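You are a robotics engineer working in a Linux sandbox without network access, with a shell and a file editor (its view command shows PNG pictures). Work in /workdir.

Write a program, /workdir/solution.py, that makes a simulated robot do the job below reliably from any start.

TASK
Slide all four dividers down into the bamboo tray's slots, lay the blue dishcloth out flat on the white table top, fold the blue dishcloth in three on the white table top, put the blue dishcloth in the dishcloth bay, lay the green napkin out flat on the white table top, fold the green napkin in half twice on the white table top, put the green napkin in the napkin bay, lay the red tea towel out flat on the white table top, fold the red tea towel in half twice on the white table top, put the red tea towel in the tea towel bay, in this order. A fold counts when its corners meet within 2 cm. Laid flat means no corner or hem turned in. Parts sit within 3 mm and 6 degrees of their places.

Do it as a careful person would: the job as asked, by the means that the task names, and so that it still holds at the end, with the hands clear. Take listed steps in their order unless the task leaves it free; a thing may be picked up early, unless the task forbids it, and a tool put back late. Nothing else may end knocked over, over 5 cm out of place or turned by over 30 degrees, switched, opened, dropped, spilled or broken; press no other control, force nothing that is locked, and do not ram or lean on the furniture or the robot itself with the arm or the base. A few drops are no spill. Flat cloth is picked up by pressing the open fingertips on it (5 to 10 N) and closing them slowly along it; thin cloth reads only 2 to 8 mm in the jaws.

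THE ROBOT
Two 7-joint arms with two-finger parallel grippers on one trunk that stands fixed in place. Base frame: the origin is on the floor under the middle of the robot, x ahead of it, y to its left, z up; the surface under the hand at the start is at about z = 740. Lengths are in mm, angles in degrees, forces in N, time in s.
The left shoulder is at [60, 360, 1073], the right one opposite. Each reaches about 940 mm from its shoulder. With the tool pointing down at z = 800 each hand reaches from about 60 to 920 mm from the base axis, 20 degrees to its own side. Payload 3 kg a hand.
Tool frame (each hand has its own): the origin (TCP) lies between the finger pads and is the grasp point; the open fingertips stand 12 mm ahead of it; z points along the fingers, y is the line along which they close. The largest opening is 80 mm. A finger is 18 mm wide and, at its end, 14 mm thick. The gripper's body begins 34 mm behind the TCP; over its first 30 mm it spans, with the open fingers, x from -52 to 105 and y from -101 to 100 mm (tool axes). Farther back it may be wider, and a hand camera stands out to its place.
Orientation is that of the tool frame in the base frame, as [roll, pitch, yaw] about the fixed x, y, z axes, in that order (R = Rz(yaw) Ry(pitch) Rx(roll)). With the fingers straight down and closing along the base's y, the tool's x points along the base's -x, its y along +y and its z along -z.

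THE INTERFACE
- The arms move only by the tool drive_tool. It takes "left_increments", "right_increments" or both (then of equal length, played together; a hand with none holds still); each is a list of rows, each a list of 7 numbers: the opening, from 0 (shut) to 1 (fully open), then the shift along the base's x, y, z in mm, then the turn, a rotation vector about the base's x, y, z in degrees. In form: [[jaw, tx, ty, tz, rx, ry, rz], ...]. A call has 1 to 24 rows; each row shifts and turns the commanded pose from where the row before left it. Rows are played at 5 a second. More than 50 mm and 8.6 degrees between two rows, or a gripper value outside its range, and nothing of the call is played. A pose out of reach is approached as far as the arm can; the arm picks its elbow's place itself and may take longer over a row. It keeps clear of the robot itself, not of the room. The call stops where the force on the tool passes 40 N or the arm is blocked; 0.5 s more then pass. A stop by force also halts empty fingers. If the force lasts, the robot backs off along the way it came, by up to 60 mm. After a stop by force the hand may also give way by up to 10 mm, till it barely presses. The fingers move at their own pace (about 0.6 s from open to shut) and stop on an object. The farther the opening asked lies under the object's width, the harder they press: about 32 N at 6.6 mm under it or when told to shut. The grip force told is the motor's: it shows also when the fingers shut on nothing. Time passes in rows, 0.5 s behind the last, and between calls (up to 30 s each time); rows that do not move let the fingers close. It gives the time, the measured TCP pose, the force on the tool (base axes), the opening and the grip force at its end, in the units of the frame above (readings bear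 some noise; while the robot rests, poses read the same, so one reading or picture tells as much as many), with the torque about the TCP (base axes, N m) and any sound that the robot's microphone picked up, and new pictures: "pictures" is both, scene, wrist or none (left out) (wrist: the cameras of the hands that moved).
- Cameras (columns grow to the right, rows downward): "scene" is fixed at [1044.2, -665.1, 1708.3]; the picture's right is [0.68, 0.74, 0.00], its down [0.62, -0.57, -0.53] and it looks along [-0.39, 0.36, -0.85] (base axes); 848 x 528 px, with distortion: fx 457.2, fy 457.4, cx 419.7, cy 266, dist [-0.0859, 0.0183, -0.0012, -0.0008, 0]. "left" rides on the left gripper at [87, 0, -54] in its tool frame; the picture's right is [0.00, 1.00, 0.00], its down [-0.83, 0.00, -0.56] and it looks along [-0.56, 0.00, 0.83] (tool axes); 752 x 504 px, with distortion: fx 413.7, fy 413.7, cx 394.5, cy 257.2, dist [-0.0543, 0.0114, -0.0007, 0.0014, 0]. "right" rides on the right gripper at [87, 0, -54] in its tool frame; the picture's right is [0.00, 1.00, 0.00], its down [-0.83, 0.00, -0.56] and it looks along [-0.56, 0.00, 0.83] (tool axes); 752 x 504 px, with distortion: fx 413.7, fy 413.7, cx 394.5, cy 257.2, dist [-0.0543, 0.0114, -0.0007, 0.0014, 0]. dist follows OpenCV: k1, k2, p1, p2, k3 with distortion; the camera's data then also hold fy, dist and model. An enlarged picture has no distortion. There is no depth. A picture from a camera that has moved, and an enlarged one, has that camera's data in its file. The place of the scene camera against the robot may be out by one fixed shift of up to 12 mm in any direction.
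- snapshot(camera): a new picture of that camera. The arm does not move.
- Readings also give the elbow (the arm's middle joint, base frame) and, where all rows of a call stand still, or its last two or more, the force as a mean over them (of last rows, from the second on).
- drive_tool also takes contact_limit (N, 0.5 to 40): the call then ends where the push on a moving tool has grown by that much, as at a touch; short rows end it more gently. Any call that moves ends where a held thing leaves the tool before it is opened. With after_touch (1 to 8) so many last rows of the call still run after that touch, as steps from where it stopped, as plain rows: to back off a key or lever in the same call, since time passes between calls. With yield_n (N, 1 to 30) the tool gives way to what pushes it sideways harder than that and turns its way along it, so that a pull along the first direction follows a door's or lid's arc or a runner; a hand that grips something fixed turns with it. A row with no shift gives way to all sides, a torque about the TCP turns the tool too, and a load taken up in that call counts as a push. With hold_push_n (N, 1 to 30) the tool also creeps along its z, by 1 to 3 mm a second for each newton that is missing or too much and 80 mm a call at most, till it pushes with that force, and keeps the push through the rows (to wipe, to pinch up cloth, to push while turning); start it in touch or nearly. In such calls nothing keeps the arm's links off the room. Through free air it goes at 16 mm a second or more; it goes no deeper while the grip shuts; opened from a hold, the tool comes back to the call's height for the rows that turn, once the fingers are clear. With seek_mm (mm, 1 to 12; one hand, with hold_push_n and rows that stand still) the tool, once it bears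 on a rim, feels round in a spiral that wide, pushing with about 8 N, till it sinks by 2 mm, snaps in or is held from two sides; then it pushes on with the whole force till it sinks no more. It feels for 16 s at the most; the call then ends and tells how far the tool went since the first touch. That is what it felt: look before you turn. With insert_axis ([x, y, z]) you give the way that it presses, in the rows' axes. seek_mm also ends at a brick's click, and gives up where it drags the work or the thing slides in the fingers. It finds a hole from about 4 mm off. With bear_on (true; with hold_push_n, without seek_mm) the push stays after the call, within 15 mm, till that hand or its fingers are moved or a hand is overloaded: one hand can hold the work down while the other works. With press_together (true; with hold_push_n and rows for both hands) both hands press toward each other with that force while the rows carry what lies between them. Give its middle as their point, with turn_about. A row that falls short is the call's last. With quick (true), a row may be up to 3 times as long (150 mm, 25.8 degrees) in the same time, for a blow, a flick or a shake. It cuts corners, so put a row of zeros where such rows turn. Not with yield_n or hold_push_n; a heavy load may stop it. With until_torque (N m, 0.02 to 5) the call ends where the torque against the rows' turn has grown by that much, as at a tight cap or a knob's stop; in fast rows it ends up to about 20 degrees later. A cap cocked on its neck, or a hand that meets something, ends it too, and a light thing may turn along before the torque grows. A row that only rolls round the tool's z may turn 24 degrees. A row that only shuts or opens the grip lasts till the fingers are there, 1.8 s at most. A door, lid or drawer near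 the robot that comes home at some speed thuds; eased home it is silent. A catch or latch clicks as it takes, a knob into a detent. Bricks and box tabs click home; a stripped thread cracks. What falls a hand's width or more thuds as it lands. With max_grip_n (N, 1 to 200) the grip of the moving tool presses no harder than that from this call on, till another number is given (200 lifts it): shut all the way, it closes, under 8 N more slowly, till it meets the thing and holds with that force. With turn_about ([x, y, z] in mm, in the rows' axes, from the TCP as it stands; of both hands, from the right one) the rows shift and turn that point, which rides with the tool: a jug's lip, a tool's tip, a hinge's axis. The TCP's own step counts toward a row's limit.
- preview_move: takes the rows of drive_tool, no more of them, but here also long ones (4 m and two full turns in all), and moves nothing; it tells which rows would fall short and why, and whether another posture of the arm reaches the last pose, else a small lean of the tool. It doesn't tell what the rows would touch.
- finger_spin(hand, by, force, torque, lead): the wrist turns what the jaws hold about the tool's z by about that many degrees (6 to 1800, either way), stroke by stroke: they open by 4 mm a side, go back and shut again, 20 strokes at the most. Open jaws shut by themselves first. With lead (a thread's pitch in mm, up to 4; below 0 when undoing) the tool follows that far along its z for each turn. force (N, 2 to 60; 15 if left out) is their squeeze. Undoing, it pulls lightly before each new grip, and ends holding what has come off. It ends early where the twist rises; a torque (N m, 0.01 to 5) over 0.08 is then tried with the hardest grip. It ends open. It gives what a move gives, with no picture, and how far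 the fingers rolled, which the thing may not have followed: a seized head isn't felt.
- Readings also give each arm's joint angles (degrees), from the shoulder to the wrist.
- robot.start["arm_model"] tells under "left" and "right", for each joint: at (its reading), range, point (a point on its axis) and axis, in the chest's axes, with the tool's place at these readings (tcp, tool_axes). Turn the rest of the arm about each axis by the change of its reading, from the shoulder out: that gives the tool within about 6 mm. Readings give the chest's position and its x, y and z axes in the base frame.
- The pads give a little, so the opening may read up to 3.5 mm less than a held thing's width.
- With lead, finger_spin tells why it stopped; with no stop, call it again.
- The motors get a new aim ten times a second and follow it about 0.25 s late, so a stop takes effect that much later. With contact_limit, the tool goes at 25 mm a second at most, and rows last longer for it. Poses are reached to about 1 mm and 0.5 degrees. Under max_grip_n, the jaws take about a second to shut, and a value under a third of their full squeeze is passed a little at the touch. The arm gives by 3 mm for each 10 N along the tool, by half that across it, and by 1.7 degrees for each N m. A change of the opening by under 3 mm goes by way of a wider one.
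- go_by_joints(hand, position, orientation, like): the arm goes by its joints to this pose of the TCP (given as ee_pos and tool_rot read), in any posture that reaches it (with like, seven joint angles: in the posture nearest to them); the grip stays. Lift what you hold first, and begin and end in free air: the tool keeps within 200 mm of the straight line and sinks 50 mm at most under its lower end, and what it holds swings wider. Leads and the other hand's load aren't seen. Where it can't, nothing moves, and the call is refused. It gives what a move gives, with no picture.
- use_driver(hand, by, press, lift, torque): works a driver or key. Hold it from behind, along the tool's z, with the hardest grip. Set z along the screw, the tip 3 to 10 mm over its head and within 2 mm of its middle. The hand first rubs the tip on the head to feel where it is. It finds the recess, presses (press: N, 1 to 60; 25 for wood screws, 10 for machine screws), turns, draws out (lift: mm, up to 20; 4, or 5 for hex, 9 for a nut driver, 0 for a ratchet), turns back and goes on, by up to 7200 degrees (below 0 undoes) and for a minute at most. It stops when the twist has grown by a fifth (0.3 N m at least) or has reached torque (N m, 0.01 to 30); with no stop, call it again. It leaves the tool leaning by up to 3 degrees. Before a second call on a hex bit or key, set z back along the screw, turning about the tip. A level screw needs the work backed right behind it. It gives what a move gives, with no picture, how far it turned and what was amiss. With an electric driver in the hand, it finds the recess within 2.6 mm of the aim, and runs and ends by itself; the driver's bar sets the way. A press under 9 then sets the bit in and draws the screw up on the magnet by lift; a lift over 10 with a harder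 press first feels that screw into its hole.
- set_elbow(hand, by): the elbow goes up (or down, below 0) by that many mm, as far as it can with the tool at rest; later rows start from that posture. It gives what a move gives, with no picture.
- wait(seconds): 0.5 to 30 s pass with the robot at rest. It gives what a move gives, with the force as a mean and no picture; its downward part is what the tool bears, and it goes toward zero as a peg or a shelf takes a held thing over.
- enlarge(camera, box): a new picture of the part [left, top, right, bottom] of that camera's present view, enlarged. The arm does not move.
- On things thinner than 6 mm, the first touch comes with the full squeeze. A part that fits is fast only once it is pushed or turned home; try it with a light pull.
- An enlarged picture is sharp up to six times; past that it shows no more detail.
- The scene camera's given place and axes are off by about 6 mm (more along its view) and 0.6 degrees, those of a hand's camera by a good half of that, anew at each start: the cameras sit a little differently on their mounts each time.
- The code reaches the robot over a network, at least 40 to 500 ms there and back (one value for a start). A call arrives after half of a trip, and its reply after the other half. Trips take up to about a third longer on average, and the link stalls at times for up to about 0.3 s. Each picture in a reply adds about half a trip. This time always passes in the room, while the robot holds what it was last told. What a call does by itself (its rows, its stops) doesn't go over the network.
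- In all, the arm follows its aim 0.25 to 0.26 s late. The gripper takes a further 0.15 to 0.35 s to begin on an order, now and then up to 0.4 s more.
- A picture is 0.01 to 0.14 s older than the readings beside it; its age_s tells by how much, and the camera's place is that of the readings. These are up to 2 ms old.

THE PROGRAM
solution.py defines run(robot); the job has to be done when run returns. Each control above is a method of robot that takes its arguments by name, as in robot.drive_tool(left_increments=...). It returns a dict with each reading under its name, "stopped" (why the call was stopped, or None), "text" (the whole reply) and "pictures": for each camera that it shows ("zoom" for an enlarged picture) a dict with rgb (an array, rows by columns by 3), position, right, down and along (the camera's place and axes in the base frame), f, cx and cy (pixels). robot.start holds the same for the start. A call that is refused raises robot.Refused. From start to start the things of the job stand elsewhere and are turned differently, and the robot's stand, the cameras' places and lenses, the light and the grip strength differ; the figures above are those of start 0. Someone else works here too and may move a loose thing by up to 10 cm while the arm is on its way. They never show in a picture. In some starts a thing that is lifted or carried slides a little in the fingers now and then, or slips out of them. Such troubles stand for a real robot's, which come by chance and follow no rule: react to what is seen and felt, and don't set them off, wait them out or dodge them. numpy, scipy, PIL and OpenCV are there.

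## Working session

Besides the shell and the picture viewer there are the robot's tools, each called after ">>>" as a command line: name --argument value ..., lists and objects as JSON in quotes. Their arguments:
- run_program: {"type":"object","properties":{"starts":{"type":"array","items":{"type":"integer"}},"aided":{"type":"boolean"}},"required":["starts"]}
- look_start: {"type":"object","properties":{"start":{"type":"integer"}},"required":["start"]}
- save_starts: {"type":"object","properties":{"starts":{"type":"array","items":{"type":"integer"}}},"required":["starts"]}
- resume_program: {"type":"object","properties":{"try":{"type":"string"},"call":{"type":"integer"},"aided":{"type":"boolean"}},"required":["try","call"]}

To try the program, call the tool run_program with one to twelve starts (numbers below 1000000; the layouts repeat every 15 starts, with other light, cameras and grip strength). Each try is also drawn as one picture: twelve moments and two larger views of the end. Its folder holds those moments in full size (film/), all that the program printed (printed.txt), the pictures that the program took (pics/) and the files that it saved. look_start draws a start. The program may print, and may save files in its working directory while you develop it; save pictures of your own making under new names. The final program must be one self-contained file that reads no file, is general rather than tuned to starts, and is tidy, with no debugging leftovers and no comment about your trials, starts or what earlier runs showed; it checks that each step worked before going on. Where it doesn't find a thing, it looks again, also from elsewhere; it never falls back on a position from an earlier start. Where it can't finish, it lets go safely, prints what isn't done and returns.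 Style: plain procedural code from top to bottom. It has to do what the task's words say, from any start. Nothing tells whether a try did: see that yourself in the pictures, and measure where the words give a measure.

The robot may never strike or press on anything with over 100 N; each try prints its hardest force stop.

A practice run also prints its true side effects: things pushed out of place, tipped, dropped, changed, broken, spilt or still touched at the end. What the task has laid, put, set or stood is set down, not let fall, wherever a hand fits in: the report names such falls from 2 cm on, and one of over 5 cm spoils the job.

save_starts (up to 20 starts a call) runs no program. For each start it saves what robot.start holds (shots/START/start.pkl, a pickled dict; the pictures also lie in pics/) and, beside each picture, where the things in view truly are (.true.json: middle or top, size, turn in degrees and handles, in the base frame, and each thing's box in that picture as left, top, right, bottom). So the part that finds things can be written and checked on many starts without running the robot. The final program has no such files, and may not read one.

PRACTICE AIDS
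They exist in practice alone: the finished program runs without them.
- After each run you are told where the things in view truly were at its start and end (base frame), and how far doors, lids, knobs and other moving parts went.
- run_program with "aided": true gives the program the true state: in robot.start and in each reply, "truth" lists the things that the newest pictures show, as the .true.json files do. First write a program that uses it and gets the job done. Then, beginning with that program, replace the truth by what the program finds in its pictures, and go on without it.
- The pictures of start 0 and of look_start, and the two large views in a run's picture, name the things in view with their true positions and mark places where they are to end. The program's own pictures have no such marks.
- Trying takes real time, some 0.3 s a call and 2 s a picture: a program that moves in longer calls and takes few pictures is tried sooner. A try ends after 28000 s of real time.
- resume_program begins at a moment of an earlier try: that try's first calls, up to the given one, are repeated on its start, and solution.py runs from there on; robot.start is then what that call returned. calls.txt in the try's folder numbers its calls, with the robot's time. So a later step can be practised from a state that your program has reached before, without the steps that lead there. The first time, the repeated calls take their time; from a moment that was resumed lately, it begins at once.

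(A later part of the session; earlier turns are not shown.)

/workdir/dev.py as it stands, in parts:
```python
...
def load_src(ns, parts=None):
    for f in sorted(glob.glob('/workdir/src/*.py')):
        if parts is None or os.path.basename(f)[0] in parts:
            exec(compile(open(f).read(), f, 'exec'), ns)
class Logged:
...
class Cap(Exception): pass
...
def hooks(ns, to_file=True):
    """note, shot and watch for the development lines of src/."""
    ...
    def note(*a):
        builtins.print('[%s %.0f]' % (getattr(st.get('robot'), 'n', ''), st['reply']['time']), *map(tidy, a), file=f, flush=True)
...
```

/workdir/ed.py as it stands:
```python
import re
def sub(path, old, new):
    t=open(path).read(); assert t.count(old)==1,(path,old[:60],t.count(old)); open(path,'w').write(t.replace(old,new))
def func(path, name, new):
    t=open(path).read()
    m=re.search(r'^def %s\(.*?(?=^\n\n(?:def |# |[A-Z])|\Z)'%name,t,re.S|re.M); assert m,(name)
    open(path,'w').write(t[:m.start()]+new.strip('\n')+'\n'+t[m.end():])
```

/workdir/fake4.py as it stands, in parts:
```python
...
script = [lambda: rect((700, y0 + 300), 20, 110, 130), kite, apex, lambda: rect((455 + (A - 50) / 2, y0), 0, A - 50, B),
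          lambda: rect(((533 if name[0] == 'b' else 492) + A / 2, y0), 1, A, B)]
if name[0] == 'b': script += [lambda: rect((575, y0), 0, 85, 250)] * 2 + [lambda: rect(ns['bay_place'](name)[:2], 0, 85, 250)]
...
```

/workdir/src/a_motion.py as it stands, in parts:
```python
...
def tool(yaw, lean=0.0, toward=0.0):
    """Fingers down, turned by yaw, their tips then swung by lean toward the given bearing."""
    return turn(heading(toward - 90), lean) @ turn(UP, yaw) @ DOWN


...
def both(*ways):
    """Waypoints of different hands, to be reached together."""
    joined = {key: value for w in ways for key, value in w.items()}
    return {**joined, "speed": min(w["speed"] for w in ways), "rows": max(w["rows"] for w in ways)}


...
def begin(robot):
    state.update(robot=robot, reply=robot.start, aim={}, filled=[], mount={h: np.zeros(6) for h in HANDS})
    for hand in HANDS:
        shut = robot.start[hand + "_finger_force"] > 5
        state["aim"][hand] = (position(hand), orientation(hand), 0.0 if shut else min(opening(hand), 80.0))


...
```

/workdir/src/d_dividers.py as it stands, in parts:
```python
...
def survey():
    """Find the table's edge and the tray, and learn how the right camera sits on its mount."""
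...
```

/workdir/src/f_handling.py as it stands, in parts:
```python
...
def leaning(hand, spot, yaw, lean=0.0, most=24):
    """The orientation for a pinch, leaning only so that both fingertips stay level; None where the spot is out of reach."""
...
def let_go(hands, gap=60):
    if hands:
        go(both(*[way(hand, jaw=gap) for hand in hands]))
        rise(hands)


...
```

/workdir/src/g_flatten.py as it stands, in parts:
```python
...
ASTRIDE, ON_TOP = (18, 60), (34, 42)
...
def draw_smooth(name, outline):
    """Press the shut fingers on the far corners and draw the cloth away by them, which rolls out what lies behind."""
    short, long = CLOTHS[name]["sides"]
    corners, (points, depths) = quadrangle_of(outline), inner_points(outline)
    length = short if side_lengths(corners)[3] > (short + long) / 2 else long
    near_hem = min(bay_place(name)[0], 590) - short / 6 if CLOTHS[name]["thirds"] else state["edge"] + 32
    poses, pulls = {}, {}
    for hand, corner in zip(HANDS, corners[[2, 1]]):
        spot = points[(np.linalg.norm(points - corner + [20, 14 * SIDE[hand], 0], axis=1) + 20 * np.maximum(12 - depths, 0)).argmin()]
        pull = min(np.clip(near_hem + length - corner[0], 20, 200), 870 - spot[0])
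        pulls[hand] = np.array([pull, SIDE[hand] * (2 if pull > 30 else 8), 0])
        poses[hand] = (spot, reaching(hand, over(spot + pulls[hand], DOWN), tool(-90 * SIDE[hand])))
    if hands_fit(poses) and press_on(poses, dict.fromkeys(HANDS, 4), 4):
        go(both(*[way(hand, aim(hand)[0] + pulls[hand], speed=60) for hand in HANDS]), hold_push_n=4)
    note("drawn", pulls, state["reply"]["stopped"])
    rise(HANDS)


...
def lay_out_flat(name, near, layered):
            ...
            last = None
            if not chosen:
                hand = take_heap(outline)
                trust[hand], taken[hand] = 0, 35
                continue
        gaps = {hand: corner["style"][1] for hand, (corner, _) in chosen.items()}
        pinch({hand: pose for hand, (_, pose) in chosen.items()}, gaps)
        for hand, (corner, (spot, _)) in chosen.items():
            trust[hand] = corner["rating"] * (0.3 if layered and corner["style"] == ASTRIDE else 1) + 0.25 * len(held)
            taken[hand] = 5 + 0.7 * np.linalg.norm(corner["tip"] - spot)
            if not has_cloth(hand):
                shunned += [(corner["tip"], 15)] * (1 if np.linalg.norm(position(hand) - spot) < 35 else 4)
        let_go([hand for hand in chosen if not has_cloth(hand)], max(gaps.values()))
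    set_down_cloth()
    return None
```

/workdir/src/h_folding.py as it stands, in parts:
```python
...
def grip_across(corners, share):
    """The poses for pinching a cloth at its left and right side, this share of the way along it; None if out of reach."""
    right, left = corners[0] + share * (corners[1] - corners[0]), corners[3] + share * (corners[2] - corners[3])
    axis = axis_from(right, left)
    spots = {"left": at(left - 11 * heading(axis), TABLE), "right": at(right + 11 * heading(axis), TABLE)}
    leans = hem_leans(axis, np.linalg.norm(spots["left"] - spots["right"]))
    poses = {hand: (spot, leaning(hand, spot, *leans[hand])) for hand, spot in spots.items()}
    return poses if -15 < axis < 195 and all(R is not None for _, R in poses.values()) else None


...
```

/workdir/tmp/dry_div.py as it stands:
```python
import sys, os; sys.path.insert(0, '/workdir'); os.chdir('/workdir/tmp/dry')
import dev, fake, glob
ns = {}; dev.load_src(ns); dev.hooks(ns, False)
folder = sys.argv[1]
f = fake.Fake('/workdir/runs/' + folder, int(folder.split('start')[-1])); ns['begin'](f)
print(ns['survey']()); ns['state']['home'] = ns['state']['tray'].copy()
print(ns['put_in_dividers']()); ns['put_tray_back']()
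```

```bash
cd /workdir; grep -h -A3 "drawn" runs/031_start104/notes.txt runs/031_start107/notes.txt runs/031_start98/notes.txt | cut -c1-220 | head -60; python3 - <<'E'
import dev, numpy as np
ns={}; dev.load_src(ns)
for y in (0,25,50):
  for x in (830,840,850,860,870):
    R=ns['leaning']('left',np.array([x,y,740.]),-180,0,most=50)
    print(y,x,None if R is None else round(np.degrees(np.arccos(-R[2,2]))),end=' | ')
  print()
E
```

```text
[132 298] drawn {'left': array([62.3,  2. ,  0. ]), 'right': array([91.4, -2. ,  0. ])} None
[134 302] shot 5 wait 1.02 area 98016 at [649.4  54.2] [374.  264.1 372.4 261.8] [4.5 5.5]
[136 314] shot 6 take (18, 60) 1.02 area 98047 at [649.3  54.1] [373.7 264.1 372.4 262.3] [4.7 6. ]
[140 331] pinch {'left': [60, 753.6, 3.0]}
--
[174 414] drawn {'left': array([90.7,  2. ,  0. ]), 'right': array([87.2, -2. ,  0. ])} None
[176 417] shot 10 wait 1.02 area 98219 at [649.3  63.1] [373.8 263.9 372.  263.3] [5.1 6.6]
[178 427] shot 11 take (18, 60) 1.02 area 98507 at [650.4  63. ] [374.5 264.2 372.5 263.9] [4.9 6.3]
[183 438] pinch {'left': [60, 753.4, 1.7]}
--
[220 524] drawn {'left': array([136.1,   2. ,   0. ]), 'right': array([71.5, -2. ,  0. ])} None
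[222 529] shot 15 wait 1.01 area 97406 at [648.4  47.9] [367.7 257.8 373.3 268.7] [6.  4.6]
[224 540] shot 16 take (18, 60) 1.01 area 97520 at [648.8  48.1] [367.1 257.9 374.2 269. ] [6.4 4.5]
[229 549] pinch {'left': [60, 753.6, 1.5]}
--
[261 625] drawn {'left': array([76.5,  2. ,  0. ]), 'right': array([82.9, -2. ,  0. ])} None
[263 628] shot 20 crumpled > flat area 98749 at [609.6  41.2] [264.9 369.5 266.2 374. ] [2.6 1.5]
[267 642] pinch {'left': [42, 753.8, 2.4], 'right': [42, 753.9, 2.7]}
[269 647] watch lifted 13 [2.4, 2.5]
--
[170 420] drawn {'left': array([67.8,  2. ,  0. ]), 'right': array([91.3, -2. ,  0. ])} None
[172 424] shot 5 wait 1.04 area 100313 at [644.2 -67.5] [370.1 267.4 393.8 262.6] [38.  21.4]
[174 436] shot 6 take (18, 60) 1.03 area 99321 at [647.  -67.3] [375.4 267.  377.5 262.4] [ 6.5 10. ]
[178 450] pinch {'right': [60, 754.4, 2.9]}
--
[238 597] drawn {'left': array([107.8,   2. ,   0. ]), 'right': array([74.5, -2. ,  0. ])} None
[240 601] shot 12 wait 1.02 area 98457 at [645.6 -27. ] [374.6 264.9 374.2 262.4] [ 9.9 13.1]
[242 612] shot 13 take (18, 60) 1.03 area 98698 at [646.2 -26.2] [375.2 265.4 375.4 262. ] [ 9.8 13.2]
[246 631] pinch {'left': [60, 754.1, 3.0], 'right': [60, 755.5, 2.9]}
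--
[260 660] drawn {'left': array([73.7,  2. ,  0. ]), 'right': array([93., -2.,  0.])} None
[262 664] shot 15 wait 1.04 area 100119 at [642.8 -80.1] [341.2 266.1 436.8 282.5] [38.8 35.1]
[264 675] shot 16 take (18, 60) 1.02 area 98502 at [650.2 -79.7] [373.5 265.1 372.7 263.6] [3.5 4.9]
[268 688] pinch {'right': [60, 753.5, 2.1]}
--
[303 775] drawn {'left': array([78.4,  2. ,  0. ]), 'right': array([93., -2.,  0.])} None
[305 780] shot 9 wait 1.03 area 98766 at [609.3 -56.8] [265.8 371.7 266.4 370.8] [ 8.6 12.7]
[307 791] shot 10 take (18, 60) 1.03 area 98655 at [609.1 -57. ] [265.9 371.6 266.4 370.6] [ 9. 13.]
[312 808] pinch {'left': [60, 752.3, 1.6], 'right': [60, 753.5, 3.3]}
0 830 30 | 0 840 34 | 0 850 40 | 0 860 50 | 0 870 None | 
25 830 24 | 25 840 28 | 25 850 34 | 25 860 40 | 25 870 48 | 
50 830 20 | 50 840 24 | 50 850 28 | 50 860 32 | 50 870 38 | 
```

```bash
cd /workdir; python3 - <<'E'
from ed import *
G='src/g_flatten.py'; H='src/h_folding.py'
sub(G,'''else state["edge"] + 32''','''else state["edge"] + (36 if length == short else 27)''')
sub(G,'tool(-90 * SIDE[hand])))\n    if hands_fit','tool(-125 * SIDE[hand])))\n    if hands_fit')
sub(G,'870 - spot[0])','850 - spot[0])')
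sub(H,'leaning(hand, spot, *leans[hand]))','leaning(hand, spot, *leans[hand], most=36))')
t=open('fake4.py').read().replace("else 492","else 473 if portrait else 492"); open('fake4.py','w').write(t)
E
for a in "0 -555" "2 -505 p" "2 -555 p"; do echo "== $a"; python3 fake4.py $a 2>&1 | tail -22; done; python3 tmp/dry_div.py 2>&1 | tail
```

```text
== 0 -555
[ 0] shot 1 take False 0.23 area 14295 at [700. 250.] [110. 130. 110. 130.] [0.6 0.8]
[ 0] pinch {'left': [60, 761.0, 3.0]}
[ 0] shot 2 partner False 0.99 area 22477 at [740.9 -59.5] [134.1 331.5 134.1 331.5] [ 66.4 109.2]
[ 0] pinch {'right': [60, 761.3, 3.0]}
[ 0] stretched 221 314 [3.0, 3.0] taut
[ 0] shot 3 partner True 0.80 area 25495 at [713.7 -50.4] [165.7 313.6 174.7  78.3] [37.8  1.1]
[ 0] pinch {'left': [42, 763.0, 3.0]}
[ 0] stretched 203 215 [3.0, 3.0] taut
[ 0] covered 1.0 True
[ 0] shot 4 draw 0.80 area 49996 at [555. -50.] [200. 250. 200. 250.] [0.6 0.8]
[ 0] drawn {'left': array([128.3,   2. ,   0. ]), 'right': array([128.3,  -2. ,   0. ])} None
[ 0] shot 5 crumpled > flat area 62496 at [658. -50.] [250. 250. 250. 250.] [0.6 0.8]
[ 0] pinch {'left': [42, 761.0, 3.0], 'right': [42, 761.0, 3.0]}
[ 0] shot 6 flat > folded area 21246 at [575. -50.] [ 85. 250.  85. 250.] [0.6 0.8]
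[ 0] pinch {'right': [80, 761.0, 3.0]}
[ 0] shot 7 folded > in its bay area 21246 at [ 575. -555.] [ 85. 250.  85. 250.] [0.6 0.8]
in its bay [533.6, -555.0, 1046.4] [ 752. -555.  740.    0.    0.    0.]
== 2 -505 p
[ 0] shot 1 take False 0.15 area 14295 at [700. 300.] [110. 130. 110. 130.] [0.6 0.8]
[ 0] pinch {'left': [60, 761.0, 3.0]}
[ 0] shot 2 partner False 0.99 area 30367 at [733.5  40.3] [139.9 430.1 139.9 430.1] [ 69.9 119. ]
[ 0] pinch {'right': [60, 761.0, 3.0]}
[ 0] stretched 406 412 [3.0, 3.0] taut
[ 0] shot 3 partner False 0.79 area 41473 at [674.8  -0.1] [200.4 410.3 200.4 410.3] [ 99.5 163.4]
[ 0] pinch {'right': [60, 761.0, 3.0]}
[ 0] stretched 336 225 [3.0, 3.0] taut
   lean left (34, array([ 880.,  113., 1120.])) lay_by_hem
   lean right (34, array([ 880., -113., 1120.])) lay_by_hem
[ 0] covered 1.0 True
[ 0] shot 4 draw 0.86 area 83196 at [615.   0.] [320. 260. 320. 260.] [0.6 0.8]
[ 0] drawn {'left': array([82.,  2.,  0.]), 'right': array([82., -2.,  0.])} None
[ 0] shot 5 crumpled > flat area 96196 at [658.  -0.] [370. 260. 370. 260.] [0.6 0.8]
[ 0] pinch {'left': [42, 763.9, 3.0], 'right': [42, 761.0, 3.0]}
[ 0] shot 6 flat > folded once area 48095 at [665.  20.] [130. 370. 130. 370.] [0.6 0.8]
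[ 0] pinch {'left': [56, 763.2, 3.0], 'right': [56, 762.5, 3.0]}
[ 0] shot 7 folded once > folded area 24046 at [627.5   0. ] [185. 130. 185. 130.] [0.6 0.8]
[ 0] crease [692.   0. 761.] 3.0 None
[ 0] shot 8 folded > in its bay area 24046 at [ 735. -505.] [130. 185. 130. 185.] [0.6 0.8]
in its bay [693.6, -505.0, 1046.4] [ 585. -505.  740.    0.    0.    0.]
== 2 -555 p
[ 0] shot 2 partner False 0.99 area 30367 at [733.5  -9.7] [139.9 430.1 139.9 430.1] [ 69.9 119. ]
[ 0] pinch {'right': [60, 762.9, 3.0]}
[ 0] stretched 238 412 [3.0, 3.0] taut
[ 0] shot 3 partner False 0.79 area 41473 at [674.8 -50.1] [200.4 410.3 200.4 410.3] [ 99.5 163.4]
[ 0] pinch {'right': [60, 761.0, 3.0]}
[ 0] stretched 336 225 [3.0, 3.0] taut
   lean left (40, array([ 880.,   63., 1120.])) lay_by_hem
[ 0] covered 1.0 True
[ 0] shot 4 draw 0.86 area 83196 at [615. -50.] [320. 260. 320. 260.] [0.6 0.8]
   LOW BODY left (753, array([755.,  73., 761.]), 22) press_on
   LOW BODY left (753, array([754.,  73., 761.]), 22) press_on
   LOW BODY left (753, array([766.,  73., 761.]), 22) draw_smooth
[ 0] drawn {'left': array([82.,  2.,  0.]), 'right': array([82., -2.,  0.])} None
[ 0] shot 5 crumpled > flat area 96196 at [658. -50.] [370. 260. 370. 260.] [0.6 0.8]
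[ 0] pinch {'left': [42, 761.0, 3.0], 'right': [42, 763.5, 3.0]}
   lean left (34, array([865.,  15., 889.])) fold_once
[ 0] shot 6 flat > folded once area 48095 at [665. -30.] [130. 370. 130. 370.] [0.6 0.8]
[ 0] pinch {'left': [56, 763.2, 3.0], 'right': [56, 762.6, 3.0]}
[ 0] shot 7 folded once > folded area 24046 at [627.5 -50. ] [185. 130. 185. 130.] [0.6 0.8]
[ 0] crease [692. -50. 761.] 3.0 None
[ 0] shot 8 folded > in its bay area 24046 at [ 735. -555.] [130. 185. 130. 185.] [0.6 0.8]
in its bay [693.6, -555.0, 1046.4] [ 585. -555.  740.    0.    0.    0.]
Traceback (most recent call last):
  File "/workdir/tmp/dry_div.py", line 4, in <module>
    folder = sys.argv[1]
             ~~~~~~~~^^^
IndexError: list index out of range
```

```bash
cd /workdir; python3 - <<'E'
from ed import *
G='src/g_flatten.py'
sub(G,'tool(-125 * SIDE[hand])','tool(-(120 if length == short else 138) * SIDE[hand])')
sub(G,'''(0.3 if layered and corner["style"] == ASTRIDE else 1) + 0.25 * len(held)''','''(0.2 if layered and corner["angle"] > 65 else 1) + 0.25 * len(held)''')
t=open('dev.py').read()
t+='''
def drop_cloth(ns, name):
    """Practice only: get a cloth out of the way, wherever it is."""
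    st, go, way, at = ns['state'], ns['go'], ns['way'], ns['at']
    ns['set_down_cloth']()
    for _ in range(2):
        outline, _ = ns['see_cloth'](name, ns['work_place'](650), 520)
        if outline is None: return
        h = ns['take_heap'](outline)
        if h:
            p, R, _ = ns['aim'](h); to = np.array([330., 150 * ns['SIDE'][h], 0])
            go(ns['carry'](h, at(p, 960), R), ns['carry'](h, at(to, 960), R), way(h, at(to, 820)), way(h, jaw=70), way(h, at(to, 1000)))
            return
'''
open('dev.py','w').write(t)
E
cat > exp7.py <<'E'
import sys, time, os, traceback
sys.path.insert(0, '/workdir')
import dev
dev.load_src(globals()); dev.hooks(globals())
def attempt(robot, seconds, step, *args):
    robot.cap = robot.now + seconds
    try:
        return step(*args)
    except dev.Cap:
        note('CAPPED')
    except Exception:
        note(traceback.format_exc())
    finally:
        robot.cap = 1e9
def run(robot):
    robot = dev.Logged(robot); begin(robot)
    k = state['k'] = int(os.getcwd().split('start')[-1])
    names = list(CLOTHS)
    state['watched'] = ('held', 'lifted', 'down', 'towed')
    survey(); state['home'] = state['tray'].copy()
    done = attempt(robot, 420, put_in_dividers); note('DIVIDERS', done)
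    if not done: let_go(HANDS)
    attempt(robot, 100, put_tray_back); attempt(robot, 100, calibrate_left_camera)
    for n, name in enumerate(names):
        if robot.now > 1330: break
        note('CLOTH', name)
        attempt(robot, 150, clear_work_area, names[n + 1:])
        result = attempt(robot, min(430, 1500 - robot.now), put_away, name); note('RESULT', name, result)
        if result != 'in its bay' and n < 2: attempt(robot, 60, dev.drop_cloth, globals(), name)
    attempt(robot, 60, set_down_cloth); attempt(robot, 60, put_tray_back); go(both(*map(park, HANDS)))
E
cp exp7.py solution.py; python3 fake4.py 2 -555 p | grep -c LOW; python3 tmp/dry_div.py runs/031_start100 2>&1 | tail -8; python3 fake4.py 1 -505 | tail -2
```

```text
1
            ~~~~~~~~~^^^^^^^^^^^^^^^^^^^^^^^^^^^^^^^^^^^^^^^^^^^^^^^^^^^^^^^^^^^^^^^^^^^^^^^^^^^^^^^^^^^^^^^^^^^^^^^^^^^^^
    return _wrapfunc(a, 'argmin', axis=axis, out=out, **kwds)
    return _wrapit(obj, method, *args, **kwds)
    result = getattr(arr, method)(*args, **kwds)
ValueError: attempt to get argmin of an empty sequence
[ 0] shot 8 folded > in its bay area 15621 at [ 725. -505.] [125. 125. 125. 125.] [0.6 0.8]
in its bay [683.6, -505.0, 1046.4] [ 752. -505.  740.    0.    0.    0.]
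```

```bash
cd /workdir; cat tmp/dry_div.py; python3 tmp/dry_div.py runs/031_start100 2>&1 | head -20; cat fake.py
```

```text
import sys, os; sys.path.insert(0, '/workdir'); os.chdir('/workdir/tmp/dry')
import dev, fake, glob
ns = {}; dev.load_src(ns); dev.hooks(ns, False)
folder = sys.argv[1]
f = fake.Fake('/workdir/runs/' + folder, int(folder.split('start')[-1])); ns['begin'](f)
print(ns['survey']()); ns['state']['home'] = ns['state']['tray'].copy()
print(ns['put_in_dividers']()); ns['put_tray_back']()
Traceback (most recent call last):
  File "/workdir/tmp/dry_div.py", line 6, in <module>
    print(ns['survey']()); ns['state']['home'] = ns['state']['tray'].copy()
          ~~~~~~~~~~~~^^
  File "/workdir/src/d_dividers.py", line 14, in survey
    views.append(look("right", target, 500, 0, park("left"), tilts=(tilt,)))
                 ~~~~^^^^^^^^^^^^^^^^^^^^^^^^^^^^^^^^^^^^^^^^^^^^^^^^^^^^^^
  File "/workdir/src/b_camera.py", line 80, in look
    go(both(way(hand, *viewpoint(hand, target, height, yaw, tilts), 80, speed=450), *others), pictures="wrist")
    ~~^^^^^^^^^^^^^^^^^^^^^^^^^^^^^^^^^^^^^^^^^^^^^^^^^^^^^^^^^^^^^^^^^^^^^^^^^^^^^^^^^^^^^^^^^^^^^^^^^^^^^^^^^
  File "/workdir/src/a_motion.py", line 138, in go
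    reply = take_reply(state["robot"].drive_tool(**arguments, **options, **({"quick": True} if quick else {})))
                       ~~~~~~~~~~~~~~~~~~~~~~~~~^^^^^^^^^^^^^^^^^^^^^^^^^^^^^^^^^^^^^^^^^^^^^^^^^^^^^^^^^^^^^^
  File "/workdir/fake.py", line 25, in drive_tool
    i = int(np.argmin([np.linalg.norm(eye - m['position']) + 300 * np.linalg.norm(right - m['right']) for m in s.meta[h]]))
            ~~~~~~~~~^^^^^^^^^^^^^^^^^^^^^^^^^^^^^^^^^^^^^^^^^^^^^^^^^^^^^^^^^^^^^^^^^^^^^^^^^^^^^^^^^^^^^^^^^^^^^^^^^^^^^
"""A stand-in robot that replays a run's pictures by nearest camera place: catches crashes before a real run."""
import glob, json, pickle, sys, numpy as np, dev
from scipy.spatial.transform import Rotation
class Fake:
    class Refused(Exception): pass
    def __init__(s, folder, start, width=lambda s, h: 12):
        s.start = pickle.load(open(f'/workdir/shots/{start % 15}/start.pkl', 'rb')); s.r = dict(s.start); s.width = width
        s.files = {h: sorted(glob.glob(f'{folder}/pics/*_{h}.png')) for h in ('left', 'right')}
        s.meta = {h: [json.load(open(f[:-4] + '.json')) for f in s.files[h]] for h in s.files}
    def drive_tool(s, pictures=None, **kw):
        r = dict(s.r); r['pictures'] = {}; r['stopped'] = None; r['text'] = ''
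        for h in ('left', 'right'):
            rows = kw.get(h + '_increments')
            if not rows: continue
            assert len(rows) <= 24
            p = np.array(r[h + '_ee_pos']); R = Rotation.from_euler('xyz', r[h + '_tool_rot'], degrees=True)
            k = 3 if kw.get('quick') else 1
            for row in rows:
                assert np.linalg.norm(row[1:4]) <= 50 * k + 1e-6 and np.linalg.norm(row[4:]) <= 8.6 * k, row
                p = p + row[1:4]; R = Rotation.from_rotvec(row[4:], degrees=True) * R
            r[h + '_ee_pos'] = p.round(1).tolist(); r[h + '_tool_rot'] = R.as_euler('xyz', degrees=True).round(1).tolist()
            r[h + '_grip_width'] = max(80 * rows[-1][0], s.width(s, h))
            if pictures:
                eye = p + R.apply([87, 0, -54]); right = R.apply([0, 1, 0])
                i = int(np.argmin([np.linalg.norm(eye - m['position']) + 300 * np.linalg.norm(right - m['right']) for m in s.meta[h]]))
                r['pictures'][h] = dev.load(s.files[h][i])
        s.r = r
        return r
if __name__ == '__main__':
    import os
    ns = {}; exec(open('/workdir/solution.py').read().replace('dev.quiet(globals())', 'np.set_printoptions(precision=1, suppress=True, linewidth=200)'), ns)
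    f = Fake(os.path.abspath(sys.argv[1]), int(sys.argv[1].split('start')[-1])); os.chdir('/workdir/tmp'); ns['run'](f)
```

```bash
cd /workdir; python3 tmp/dry_div.py 031_start100 2>&1 | cut -c1-170 | head -30;  python3 fake4.py 2 -555 p | grep LOW
```

```text
[ 0] calibrated [ 751.5 -454.   740.     0.2    0.     0. ] 395 [-1.1 -4.7 -0.7 -0.  -0.2  0.1] [0.28, 0.01] 460.0
True
[ 0] loose [[625.5, -103.0, 87.1], [680.8, -103.7, 91.4], [530.4, -114.9, 73.5], [745.2, -118.3, 97.6]]
[ 0] tray [ 750.9 -453.7    0.3] 104
[ 0] pick [ 625.2 -102.3   87.1] 68 29 29 5 5
[ 0] insert 0 [ 0.  -0.3 -6. ] [-0.8  0.3  1.  -0.1] [-0.8  0.3  1.  -0.1] -0.01 12
[ 0] tray [ 751.1 -453.7    0.3] 127
[ 0] pick [ 530.6 -114.8   73.6] 66 27 29 5 5
[ 0] insert 1 [ 0.  -0.3 -6. ] [-0.8  0.3  1.  -0.1] [-0.8  0.3  1.  -0.1] -0.01 12
[ 0] tray [ 751.1 -453.7    0.3] 127
[ 0] pick [ 680.  -103.5   91.7] 68 29 29 5 5
[ 0] insert 2 [ 0.  -0.3 -6. ] [-0.8  0.3  1.  -0.1] [-0.8  0.3  1.  -0.1] -0.01 12
[ 0] tray [ 751.1 -453.7    0.3] 127
[ 0] tray [ 596.6 -425.4    3.3] 137
[ 0] pick [ 734.9 -109.7   93.3] 66 27 34 10 0
[ 0] insert 3 [ 0.  -0.3 -6. ] [-0.8  0.3  1.  -0.1] [-0.8  0.3  1.  -0.1] -0.01 12
True
[ 0] tray [ 596.8 -425.4    3.3] 121
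[ 0] tray [ 751.3 -453.7    0.3] 103
   LOW BODY left (754, array([757.,  74., 762.]), 22) press_on
```

>>> run_program --starts '[108,109,110,111,112,113,114,115,116,117,118,119]'

```text
start 108: the program ran to its end; ended at 1461 s after 599 calls; force stops 17, the hardest at 46 N; side effects: wl napkin on the floor; wl cloth on the floor; picture: runs/032_start108/film.png
truly, at the start (base frame, mm): tray divider middle [541.0, -120.0, 760.0], turned -78.0 degrees; tray divider middle [614.0, -92.0, 760.0], turned -92.0 degrees; tray divider middle [669.0, -19.0, 760.0], turned 87.0 degrees; tray divider middle [838.0, -93.0, 760.0], turned -64.0 degrees; blue dishcloth middle [570.0, 202.0, 756.0]; white table top top [820.0, -100.0, 740.0], turned -90.0 degrees; dishcloth bay top [575.0, -455.0, 745.0], turned -90.0 degrees; green napkin middle [791.0, 194.0, 757.0]; napkin bay top [725.0, -455.0, 745.0], turned -90.0 degrees; red tea towel middle [697.0, 456.0, 760.0]; tea towel bay top [902.0, -455.0, 745.0], turned -90.0 degrees
truly, at the end (base frame, mm): tray divider middle [511.0, -451.0, 765.0], turned -90.0 degrees; tray divider middle [638.0, -452.0, 765.0], turned -90.0 degrees; tray divider middle [811.0, -452.0, 765.0], turned 90.0 degrees; tray divider middle [991.0, -453.0, 765.0], turned -90.0 degrees; blue dishcloth middle [335.0, 148.0, 8.0]; white table top top [820.0, -100.0, 740.0], turned -90.0 degrees; dishcloth bay top [575.0, -451.0, 745.0], turned -90.0 degrees; green napkin middle [314.0, 187.0, 22.0]; napkin bay top [725.0, -451.0, 745.0], turned -90.0 degrees; red tea towel middle [909.0, -465.0, 749.0]; tea towel bay top [901.0, -452.0, 745.0], turned -90.0 degrees

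start 109: the program ran to its end; ended at 1512 s after 560 calls; force stops 1, the hardest at 40 N; side effects: wl napkin on the floor; wl cloth on the floor; picture: runs/032_start109/film.png
truly, at the start (base frame, mm): tray divider middle [543.0, -125.0, 760.0], turned 101.0 degrees; tray divider middle [653.0, -8.0, 760.0], turned -85.0 degrees; tray divider middle [880.0, -132.0, 760.0], turned 75.0 degrees; tray divider middle [764.0, -117.0, 760.0], turned -99.0 degrees; blue dishcloth middle [558.0, 220.0, 754.0]; white table top top [820.0, -100.0, 740.0], turned -90.0 degrees; dishcloth bay top [575.0, -455.0, 745.0], turned -90.0 degrees; green napkin middle [827.0, 188.0, 755.0]; napkin bay top [725.0, -455.0, 745.0], turned -90.0 degrees; red tea towel middle [676.0, 466.0, 760.0]; tea towel bay top [902.0, -455.0, 745.0], turned -90.0 degrees
truly, at the end (base frame, mm): tray divider middle [511.0, -455.0, 765.0], turned 90.0 degrees; tray divider middle [638.0, -454.0, 765.0], turned -90.0 degrees; tray divider middle [992.0, -452.0, 765.0], turned 90.0 degrees; tray divider middle [812.0, -453.0, 765.0], turned -90.0 degrees; blue dishcloth middle [355.0, -175.0, 19.0]; white table top top [820.0, -100.0, 740.0], turned -90.0 degrees; dishcloth bay top [575.0, -454.0, 745.0], turned -90.0 degrees; green napkin middle [411.0, 117.0, 12.0]; napkin bay top [725.0, -453.0, 745.0], turned -90.0 degrees; red tea towel middle [761.0, 40.0, 750.0]; tea towel bay top [901.0, -452.0, 745.0], turned -90.0 degrees; bamboo drawer tray middle [751.0, -453.0, 763.0], turned -90.0 degrees

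start 110: the program ran to its end; ended at 1419 s after 566 calls; force stops 3, the hardest at 40 N; side effects: wl napkin on the floor; wl cloth on the floor; picture: runs/032_start110/film.png
truly, at the start (base frame, mm): tray divider middle [511.0, -106.0, 760.0], turned -91.0 degrees; tray divider middle [818.0, -99.0, 760.0], turned 80.0 degrees; tray divider middle [674.0, -126.0, 760.0], turned -80.0 degrees; tray divider middle [758.0, -97.0, 760.0], turned -88.0 degrees; blue dishcloth middle [561.0, 207.0, 754.0]; white table top top [820.0, -100.0, 740.0], turned -90.0 degrees; dishcloth bay top [575.0, -455.0, 745.0], turned -90.0 degrees; green napkin middle [839.0, 221.0, 756.0]; napkin bay top [725.0, -455.0, 745.0], turned -90.0 degrees; red tea towel middle [704.0, 440.0, 760.0]; tea towel bay top [902.0, -455.0, 745.0], turned -90.0 degrees; bamboo drawer tray middle [752.0, -455.0, 763.0], turned -90.0 degrees
truly, at the end (base frame, mm): tray divider middle [510.0, -452.0, 765.0], turned -90.0 degrees; tray divider middle [783.0, -84.0, 746.0], turned 57.0 degrees; tray divider middle [637.0, -452.0, 765.0], turned -90.0 degrees; tray divider middle [810.0, -453.0, 765.0], turned -90.0 degrees; blue dishcloth middle [360.0, 158.0, 13.0]; white table top top [820.0, -100.0, 740.0], turned -90.0 degrees; dishcloth bay top [573.0, -452.0, 745.0], turned -90.0 degrees; green napkin middle [314.0, 144.0, 19.0]; napkin bay top [723.0, -452.0, 745.0], turned -90.0 degrees; red tea towel middle [704.0, 440.0, 760.0]; tea towel bay top [900.0, -453.0, 745.0], turned -90.0 degrees; bamboo drawer tray middle [750.0, -452.0, 763.0], turned -90.0 degrees

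start 111: the program ran to its end; ended at 1513 s after 551 calls; force stops 8, the hardest at 66 N; side effects: wl napkin on the floor; wl cloth on the floor; picture: runs/032_start111/film.png
truly, at the start (base frame, mm): tray divider middle [546.0, -111.0, 760.0], turned -90.0 degrees; tray divider middle [592.0, -90.0, 760.0], turned -86.0 degrees; tray divider middle [672.0, -117.0, 760.0], turned 106.0 degrees; tray divider middle [787.0, -122.0, 760.0], turned 94.0 degrees; blue dishcloth middle [570.0, 202.0, 756.0]; white table top top [820.0, -100.0, 740.0], turned -90.0 degrees; dishcloth bay top [575.0, -455.0, 745.0], turned -90.0 degrees; green napkin middle [791.0, 194.0, 757.0]; napkin bay top [725.0, -455.0, 745.0], turned -90.0 degrees; red tea towel middle [682.0, 435.0, 761.0]; tea towel bay top [902.0, -455.0, 745.0], turned -90.0 degrees
truly, at the end (base frame, mm): tray divider middle [509.0, -457.0, 765.0], turned -90.0 degrees; tray divider middle [636.0, -457.0, 765.0], turned -90.0 degrees; tray divider middle [809.0, -458.0, 765.0], turned 90.0 degrees; tray divider middle [989.0, -459.0, 765.0], turned 90.0 degrees; blue dishcloth middle [373.0, 114.0, 10.0]; white table top top [820.0, -100.0, 740.0], turned -90.0 degrees; dishcloth bay top [573.0, -456.0, 745.0], turned -90.0 degrees; green napkin middle [310.0, 153.0, 15.0]; napkin bay top [723.0, -457.0, 745.0], turned -90.0 degrees; red tea towel middle [762.0, 53.0, 750.0]; tea towel bay top [899.0, -458.0, 745.0], turned -90.0 degrees; bamboo drawer tray middle [749.0, -457.0, 763.0], turned -90.0 degrees

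start 112: the program ran to its end; ended at 1520 s after 590 calls; force stops 8, the hardest at 40 N; side effects: wl napkin on the floor; wl cloth on the floor; picture: runs/032_start112/film.png
truly, at the start (base frame, mm): tray divider middle [542.0, -163.0, 760.0], turned -100.0 degrees; tray divider middle [637.0, -81.0, 760.0], turned -93.0 degrees; tray divider middle [835.0, -141.0, 760.0], turned -89.0 degrees; tray divider middle [715.0, -115.0, 760.0], turned -91.0 degrees; blue dishcloth middle [554.0, 134.0, 755.0]; white table top top [820.0, -150.0, 740.0], turned -90.0 degrees; dishcloth bay top [575.0, -505.0, 745.0], turned -90.0 degrees; green napkin middle [803.0, 166.0, 759.0]; napkin bay top [725.0, -505.0, 745.0], turned -90.0 degrees; red tea towel middle [648.0, 387.0, 761.0]; tea towel bay top [902.0, -505.0, 745.0], turned -90.0 degrees; bamboo drawer tray middle [752.0, -505.0, 763.0], turned -90.0 degrees
truly, at the end (base frame, mm): tray divider middle [509.0, -504.0, 765.0], turned -90.0 degrees; tray divider middle [636.0, -505.0, 765.0], turned -90.0 degrees; tray divider middle [990.0, -505.0, 765.0], turned -90.0 degrees; tray divider middle [810.0, -505.0, 765.0], turned -90.0 degrees; blue dishcloth middle [329.0, -159.0, 11.0]; white table top top [820.0, -150.0, 740.0], turned -90.0 degrees; dishcloth bay top [573.0, -504.0, 745.0], turned -90.0 degrees; green napkin middle [385.0, 173.0, 13.0]; napkin bay top [723.0, -504.0, 745.0], turned -90.0 degrees; red tea towel middle [648.0, -4.0, 744.0]; tea towel bay top [899.0, -504.0, 745.0], turned -90.0 degrees; bamboo drawer tray middle [749.0, -504.0, 763.0], turned -90.0 degrees

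start 113: the program ran to its end; ended at 1302 s after 510 calls; force stops 4, the hardest at 40 N; side effects: wl napkin on the floor; picture: runs/032_start113/film.png
truly, at the start (base frame, mm): tray divider middle [537.0, -195.0, 760.0], turned -102.0 degrees; tray divider middle [627.0, -202.0, 760.0], turned -96.0 degrees; tray divider middle [675.0, -210.0, 760.0], turned -90.0 degrees; tray divider middle [869.0, -225.0, 760.0], turned -109.0 degrees; blue dishcloth middle [570.0, 102.0, 756.0]; white table top top [820.0, -200.0, 740.0], turned -90.0 degrees; dishcloth bay top [575.0, -555.0, 745.0], turned -90.0 degrees; green napkin middle [791.0, 94.0, 757.0]; napkin bay top [725.0, -555.0, 745.0], turned -90.0 degrees; red tea towel middle [736.0, 334.0, 761.0]; tea towel bay top [902.0, -555.0, 745.0], turned -90.0 degrees
truly, at the end (base frame, mm): tray divider middle [511.0, -557.0, 765.0], turned -90.0 degrees; tray divider middle [638.0, -556.0, 765.0], turned -90.0 degrees; tray divider middle [812.0, -555.0, 765.0], turned -90.0 degrees; tray divider middle [991.0, -554.0, 765.0], turned -90.0 degrees; blue dishcloth middle [577.0, -569.0, 755.0]; white table top top [820.0, -200.0, 740.0], turned -90.0 degrees; dishcloth bay top [575.0, -556.0, 745.0], turned -90.0 degrees; green napkin middle [335.0, -132.0, 8.0]; napkin bay top [725.0, -555.0, 745.0], turned -90.0 degrees; red tea towel middle [610.0, -39.0, 741.0]; tea towel bay top [901.0, -554.0, 745.0], turned -90.0 degrees

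start 114: the program ran to its end; ended at 1511 s after 568 calls; force stops 7, the hardest at 53 N; side effects: wl napkin on the floor; wl cloth on the floor; picture: runs/032_start114/film.png
truly, at the start (base frame, mm): tray divider middle [658.0, -6.0, 760.0], turned 97.0 degrees; tray divider middle [600.0, -85.0, 760.0], turned -89.0 degrees; tray divider middle [865.0, -127.0, 760.0], turned 106.0 degrees; tray divider middle [730.0, -85.0, 760.0], turned -93.0 degrees; blue dishcloth middle [555.0, 194.0, 754.0]; white table top top [820.0, -100.0, 740.0], turned -90.0 degrees; dishcloth bay top [575.0, -455.0, 745.0], turned -90.0 degrees; green napkin middle [791.0, 194.0, 757.0]; napkin bay top [725.0, -455.0, 745.0], turned -90.0 degrees; red tea towel middle [705.0, 430.0, 760.0]; tea towel bay top [902.0, -455.0, 745.0], turned -90.0 degrees; bamboo drawer tray middle [752.0, -455.0, 763.0], turned -90.0 degrees
truly, at the end (base frame, mm): tray divider middle [636.0, -455.0, 765.0], turned 90.0 degrees; tray divider middle [509.0, -454.0, 765.0], turned -90.0 degrees; tray divider middle [990.0, -456.0, 765.0], turned 90.0 degrees; tray divider middle [809.0, -455.0, 765.0], turned -90.0 degrees; blue dishcloth middle [332.0, 113.0, 10.0]; white table top top [820.0, -100.0, 740.0], turned -90.0 degrees; dishcloth bay top [573.0, -454.0, 745.0], turned -90.0 degrees; green napkin middle [343.0, 162.0, 18.0]; napkin bay top [723.0, -454.0, 745.0], turned -90.0 degrees; red tea towel middle [753.0, 24.0, 747.0]; tea towel bay top [899.0, -455.0, 745.0], turned -90.0 degrees; bamboo drawer tray middle [749.0, -454.0, 763.0], turned -90.0 degrees

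start 115: the program ran to its end; ended at 1516 s after 548 calls; force stops 10, the hardest at 40 N; side effects: wl napkin on the floor; wl cloth on the floor; picture: runs/032_start115/film.png
truly, at the start (base frame, mm): tray divider middle [531.0, -115.0, 760.0], turned 73.0 degrees; tray divider middle [626.0, -103.0, 760.0], turned -93.0 degrees; tray divider middle [681.0, -104.0, 760.0], turned -89.0 degrees; tray divider middle [745.0, -119.0, 760.0], turned 98.0 degrees; blue dishcloth middle [570.0, 202.0, 756.0]; white table top top [820.0, -100.0, 740.0], turned -90.0 degrees; dishcloth bay top [575.0, -455.0, 745.0], turned -90.0 degrees; green napkin middle [803.0, 169.0, 753.0]; napkin bay top [725.0, -455.0, 745.0], turned -90.0 degrees; red tea towel middle [734.0, 408.0, 758.0]; tea towel bay top [902.0, -455.0, 745.0], turned -90.0 degrees; bamboo drawer tray middle [752.0, -455.0, 763.0], turned -90.0 degrees
truly, at the end (base frame, mm): tray divider middle [639.0, -456.0, 765.0], turned 90.0 degrees; tray divider middle [512.0, -457.0, 765.0], turned -90.0 degrees; tray divider middle [813.0, -455.0, 765.0], turned -90.0 degrees; tray divider middle [993.0, -454.0, 765.0], turned 90.0 degrees; blue dishcloth middle [305.0, 118.0, 9.0]; white table top top [820.0, -100.0, 740.0], turned -90.0 degrees; dishcloth bay top [576.0, -456.0, 745.0], turned -90.0 degrees; green napkin middle [373.0, 135.0, 25.0]; napkin bay top [726.0, -455.0, 745.0], turned -90.0 degrees; red tea towel middle [617.0, 48.0, 742.0]; tea towel bay top [902.0, -454.0, 745.0], turned -90.0 degrees; bamboo drawer tray middle [752.0, -455.0, 763.0], turned -90.0 degrees

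start 116: the program ran to its end; ended at 1518 s after 611 calls; force stops 12, the hardest at 40 N; side effects: wl napkin on the floor; wl cloth on the floor; picture: runs/032_start116/film.png
truly, at the start (base frame, mm): tray divider middle [757.0, -124.0, 760.0], turned -69.0 degrees; tray divider middle [559.0, -124.0, 760.0], turned 106.0 degrees; tray divider middle [675.0, -110.0, 760.0], turned -90.0 degrees; tray divider middle [643.0, -96.0, 760.0], turned -91.0 degrees; blue dishcloth middle [570.0, 202.0, 756.0]; white table top top [820.0, -100.0, 740.0], turned -90.0 degrees; dishcloth bay top [575.0, -455.0, 745.0], turned -90.0 degrees; green napkin middle [791.0, 194.0, 757.0]; napkin bay top [725.0, -455.0, 745.0], turned -90.0 degrees; red tea towel middle [743.0, 432.0, 761.0]; tea towel bay top [902.0, -455.0, 745.0], turned -90.0 degrees; bamboo drawer tray middle [752.0, -455.0, 763.0], turned -90.0 degrees
truly, at the end (base frame, mm): tray divider middle [989.0, -457.0, 765.0], turned -90.0 degrees; tray divider middle [508.0, -459.0, 765.0], turned 90.0 degrees; tray divider middle [809.0, -458.0, 765.0], turned -90.0 degrees; tray divider middle [635.0, -458.0, 765.0], turned -90.0 degrees; blue dishcloth middle [349.0, 159.0, 9.0]; white table top top [820.0, -100.0, 740.0], turned -90.0 degrees; dishcloth bay top [572.0, -458.0, 745.0], turned -90.0 degrees; green napkin middle [287.0, 147.0, 23.0]; napkin bay top [722.0, -457.0, 745.0], turned -90.0 degrees; red tea towel middle [732.0, 53.0, 746.0]; tea towel bay top [898.0, -457.0, 745.0], turned -90.0 degrees; bamboo drawer tray middle [748.0, -457.0, 763.0], turned -90.0 degrees

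start 117: the program ran to its end; ended at 1514 s after 553 calls; force stops 6, the hardest at 40 N; side effects: wl napkin on the floor; wl cloth on the floor; picture: runs/032_start117/film.png
truly, at the start (base frame, mm): tray divider middle [561.0, -186.0, 760.0], turned -83.0 degrees; tray divider middle [617.0, -148.0, 760.0], turned -91.0 degrees; tray divider middle [664.0, -155.0, 760.0], turned -95.0 degrees; tray divider middle [851.0, -221.0, 760.0], turned -108.0 degrees; blue dishcloth middle [554.0, 93.0, 755.0]; white table top top [820.0, -200.0, 740.0], turned -90.0 degrees; dishcloth bay top [575.0, -555.0, 745.0], turned -90.0 degrees; green napkin middle [811.0, 87.0, 756.0]; napkin bay top [725.0, -555.0, 745.0], turned -90.0 degrees; red tea towel middle [661.0, 354.0, 760.0]; tea towel bay top [902.0, -555.0, 745.0], turned -90.0 degrees; bamboo drawer tray middle [752.0, -555.0, 763.0], turned -90.0 degrees
truly, at the end (base frame, mm): tray divider middle [510.0, -552.0, 765.0], turned -90.0 degrees; tray divider middle [638.0, -553.0, 765.0], turned -90.0 degrees; tray divider middle [811.0, -554.0, 765.0], turned -90.0 degrees; tray divider middle [991.0, -555.0, 765.0], turned -90.0 degrees; blue dishcloth middle [334.0, -159.0, 7.0]; white table top top [820.0, -200.0, 740.0], turned -90.0 degrees; dishcloth bay top [574.0, -552.0, 745.0], turned -90.0 degrees; green napkin middle [329.0, -164.0, 27.0]; napkin bay top [724.0, -553.0, 745.0], turned -90.0 degrees; red tea towel middle [761.0, -46.0, 748.0]; tea towel bay top [901.0, -554.0, 745.0], turned -90.0 degrees

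start 118: the program ran to its end; ended at 1340 s after 539 calls; force stops 11, the hardest at 40 N; side effects: wl napkin on the floor; picture: runs/032_start118/film.png
truly, at the start (base frame, mm): tray divider middle [510.0, -120.0, 760.0], turned -90.0 degrees; tray divider middle [598.0, -109.0, 760.0], turned 68.0 degrees; tray divider middle [475.0, -126.0, 760.0], turned -92.0 degrees; tray divider middle [700.0, -131.0, 760.0], turned -91.0 degrees; blue dishcloth middle [585.0, 197.0, 755.0]; white table top top [820.0, -100.0, 740.0], turned -90.0 degrees; dishcloth bay top [575.0, -455.0, 745.0], turned -90.0 degrees; green napkin middle [835.0, 185.0, 758.0]; napkin bay top [725.0, -455.0, 745.0], turned -90.0 degrees; red tea towel middle [695.0, 436.0, 759.0]; tea towel bay top [902.0, -455.0, 745.0], turned -90.0 degrees
truly, at the end (base frame, mm): tray divider middle [510.0, -454.0, 765.0], turned -90.0 degrees; tray divider middle [637.0, -453.0, 765.0], turned 90.0 degrees; tray divider middle [810.0, -451.0, 765.0], turned -90.0 degrees; tray divider middle [991.0, -450.0, 765.0], turned -90.0 degrees; blue dishcloth middle [580.0, -462.0, 755.0]; white table top top [820.0, -100.0, 740.0], turned -90.0 degrees; dishcloth bay top [574.0, -453.0, 745.0], turned -90.0 degrees; green napkin middle [317.0, 150.0, 15.0]; napkin bay top [724.0, -452.0, 745.0], turned -90.0 degrees; red tea towel middle [684.0, 69.0, 750.0]; tea towel bay top [900.0, -450.0, 745.0], turned -90.0 degrees; bamboo drawer tray middle [750.0, -451.0, 763.0], turned -90.0 degrees

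start 119: the program ran to its end; ended at 1512 s after 543 calls; force stops 5, the hardest at 40 N; side effects: wl napkin on the floor; wl cloth on the floor; picture: runs/032_start119/film.png
truly, at the start (base frame, mm): tray divider middle [502.0, -123.0, 760.0], turned -88.0 degrees; tray divider middle [639.0, -80.0, 760.0], turned -67.0 degrees; tray divider middle [867.0, -73.0, 760.0], turned -89.0 degrees; tray divider middle [770.0, -101.0, 760.0], turned -83.0 degrees; blue dishcloth middle [570.0, 202.0, 756.0]; white table top top [820.0, -100.0, 740.0], turned -90.0 degrees; dishcloth bay top [575.0, -455.0, 745.0], turned -90.0 degrees; green napkin middle [816.0, 187.0, 756.0]; napkin bay top [725.0, -455.0, 745.0], turned -90.0 degrees; red tea towel middle [675.0, 426.0, 759.0]; tea towel bay top [902.0, -455.0, 745.0], turned -90.0 degrees; bamboo drawer tray middle [752.0, -455.0, 763.0], turned -90.0 degrees
truly, at the end (base frame, mm): tray divider middle [507.0, -457.0, 765.0], turned -90.0 degrees; tray divider middle [634.0, -457.0, 765.0], turned -90.0 degrees; tray divider middle [988.0, -457.0, 765.0], turned -90.0 degrees; tray divider middle [808.0, -457.0, 765.0], turned -90.0 degrees; blue dishcloth middle [332.0, 152.0, 10.0]; white table top top [820.0, -100.0, 740.0], turned -90.0 degrees; dishcloth bay top [571.0, -456.0, 745.0], turned -90.0 degrees; green napkin middle [335.0, 142.0, 26.0]; napkin bay top [721.0, -456.0, 745.0], turned -90.0 degrees; red tea towel middle [773.0, 45.0, 750.0]; tea towel bay top [898.0, -457.0, 745.0], turned -90.0 degrees; bamboo drawer tray middle [748.0, -457.0, 763.0], turned -90.0 degrees
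```

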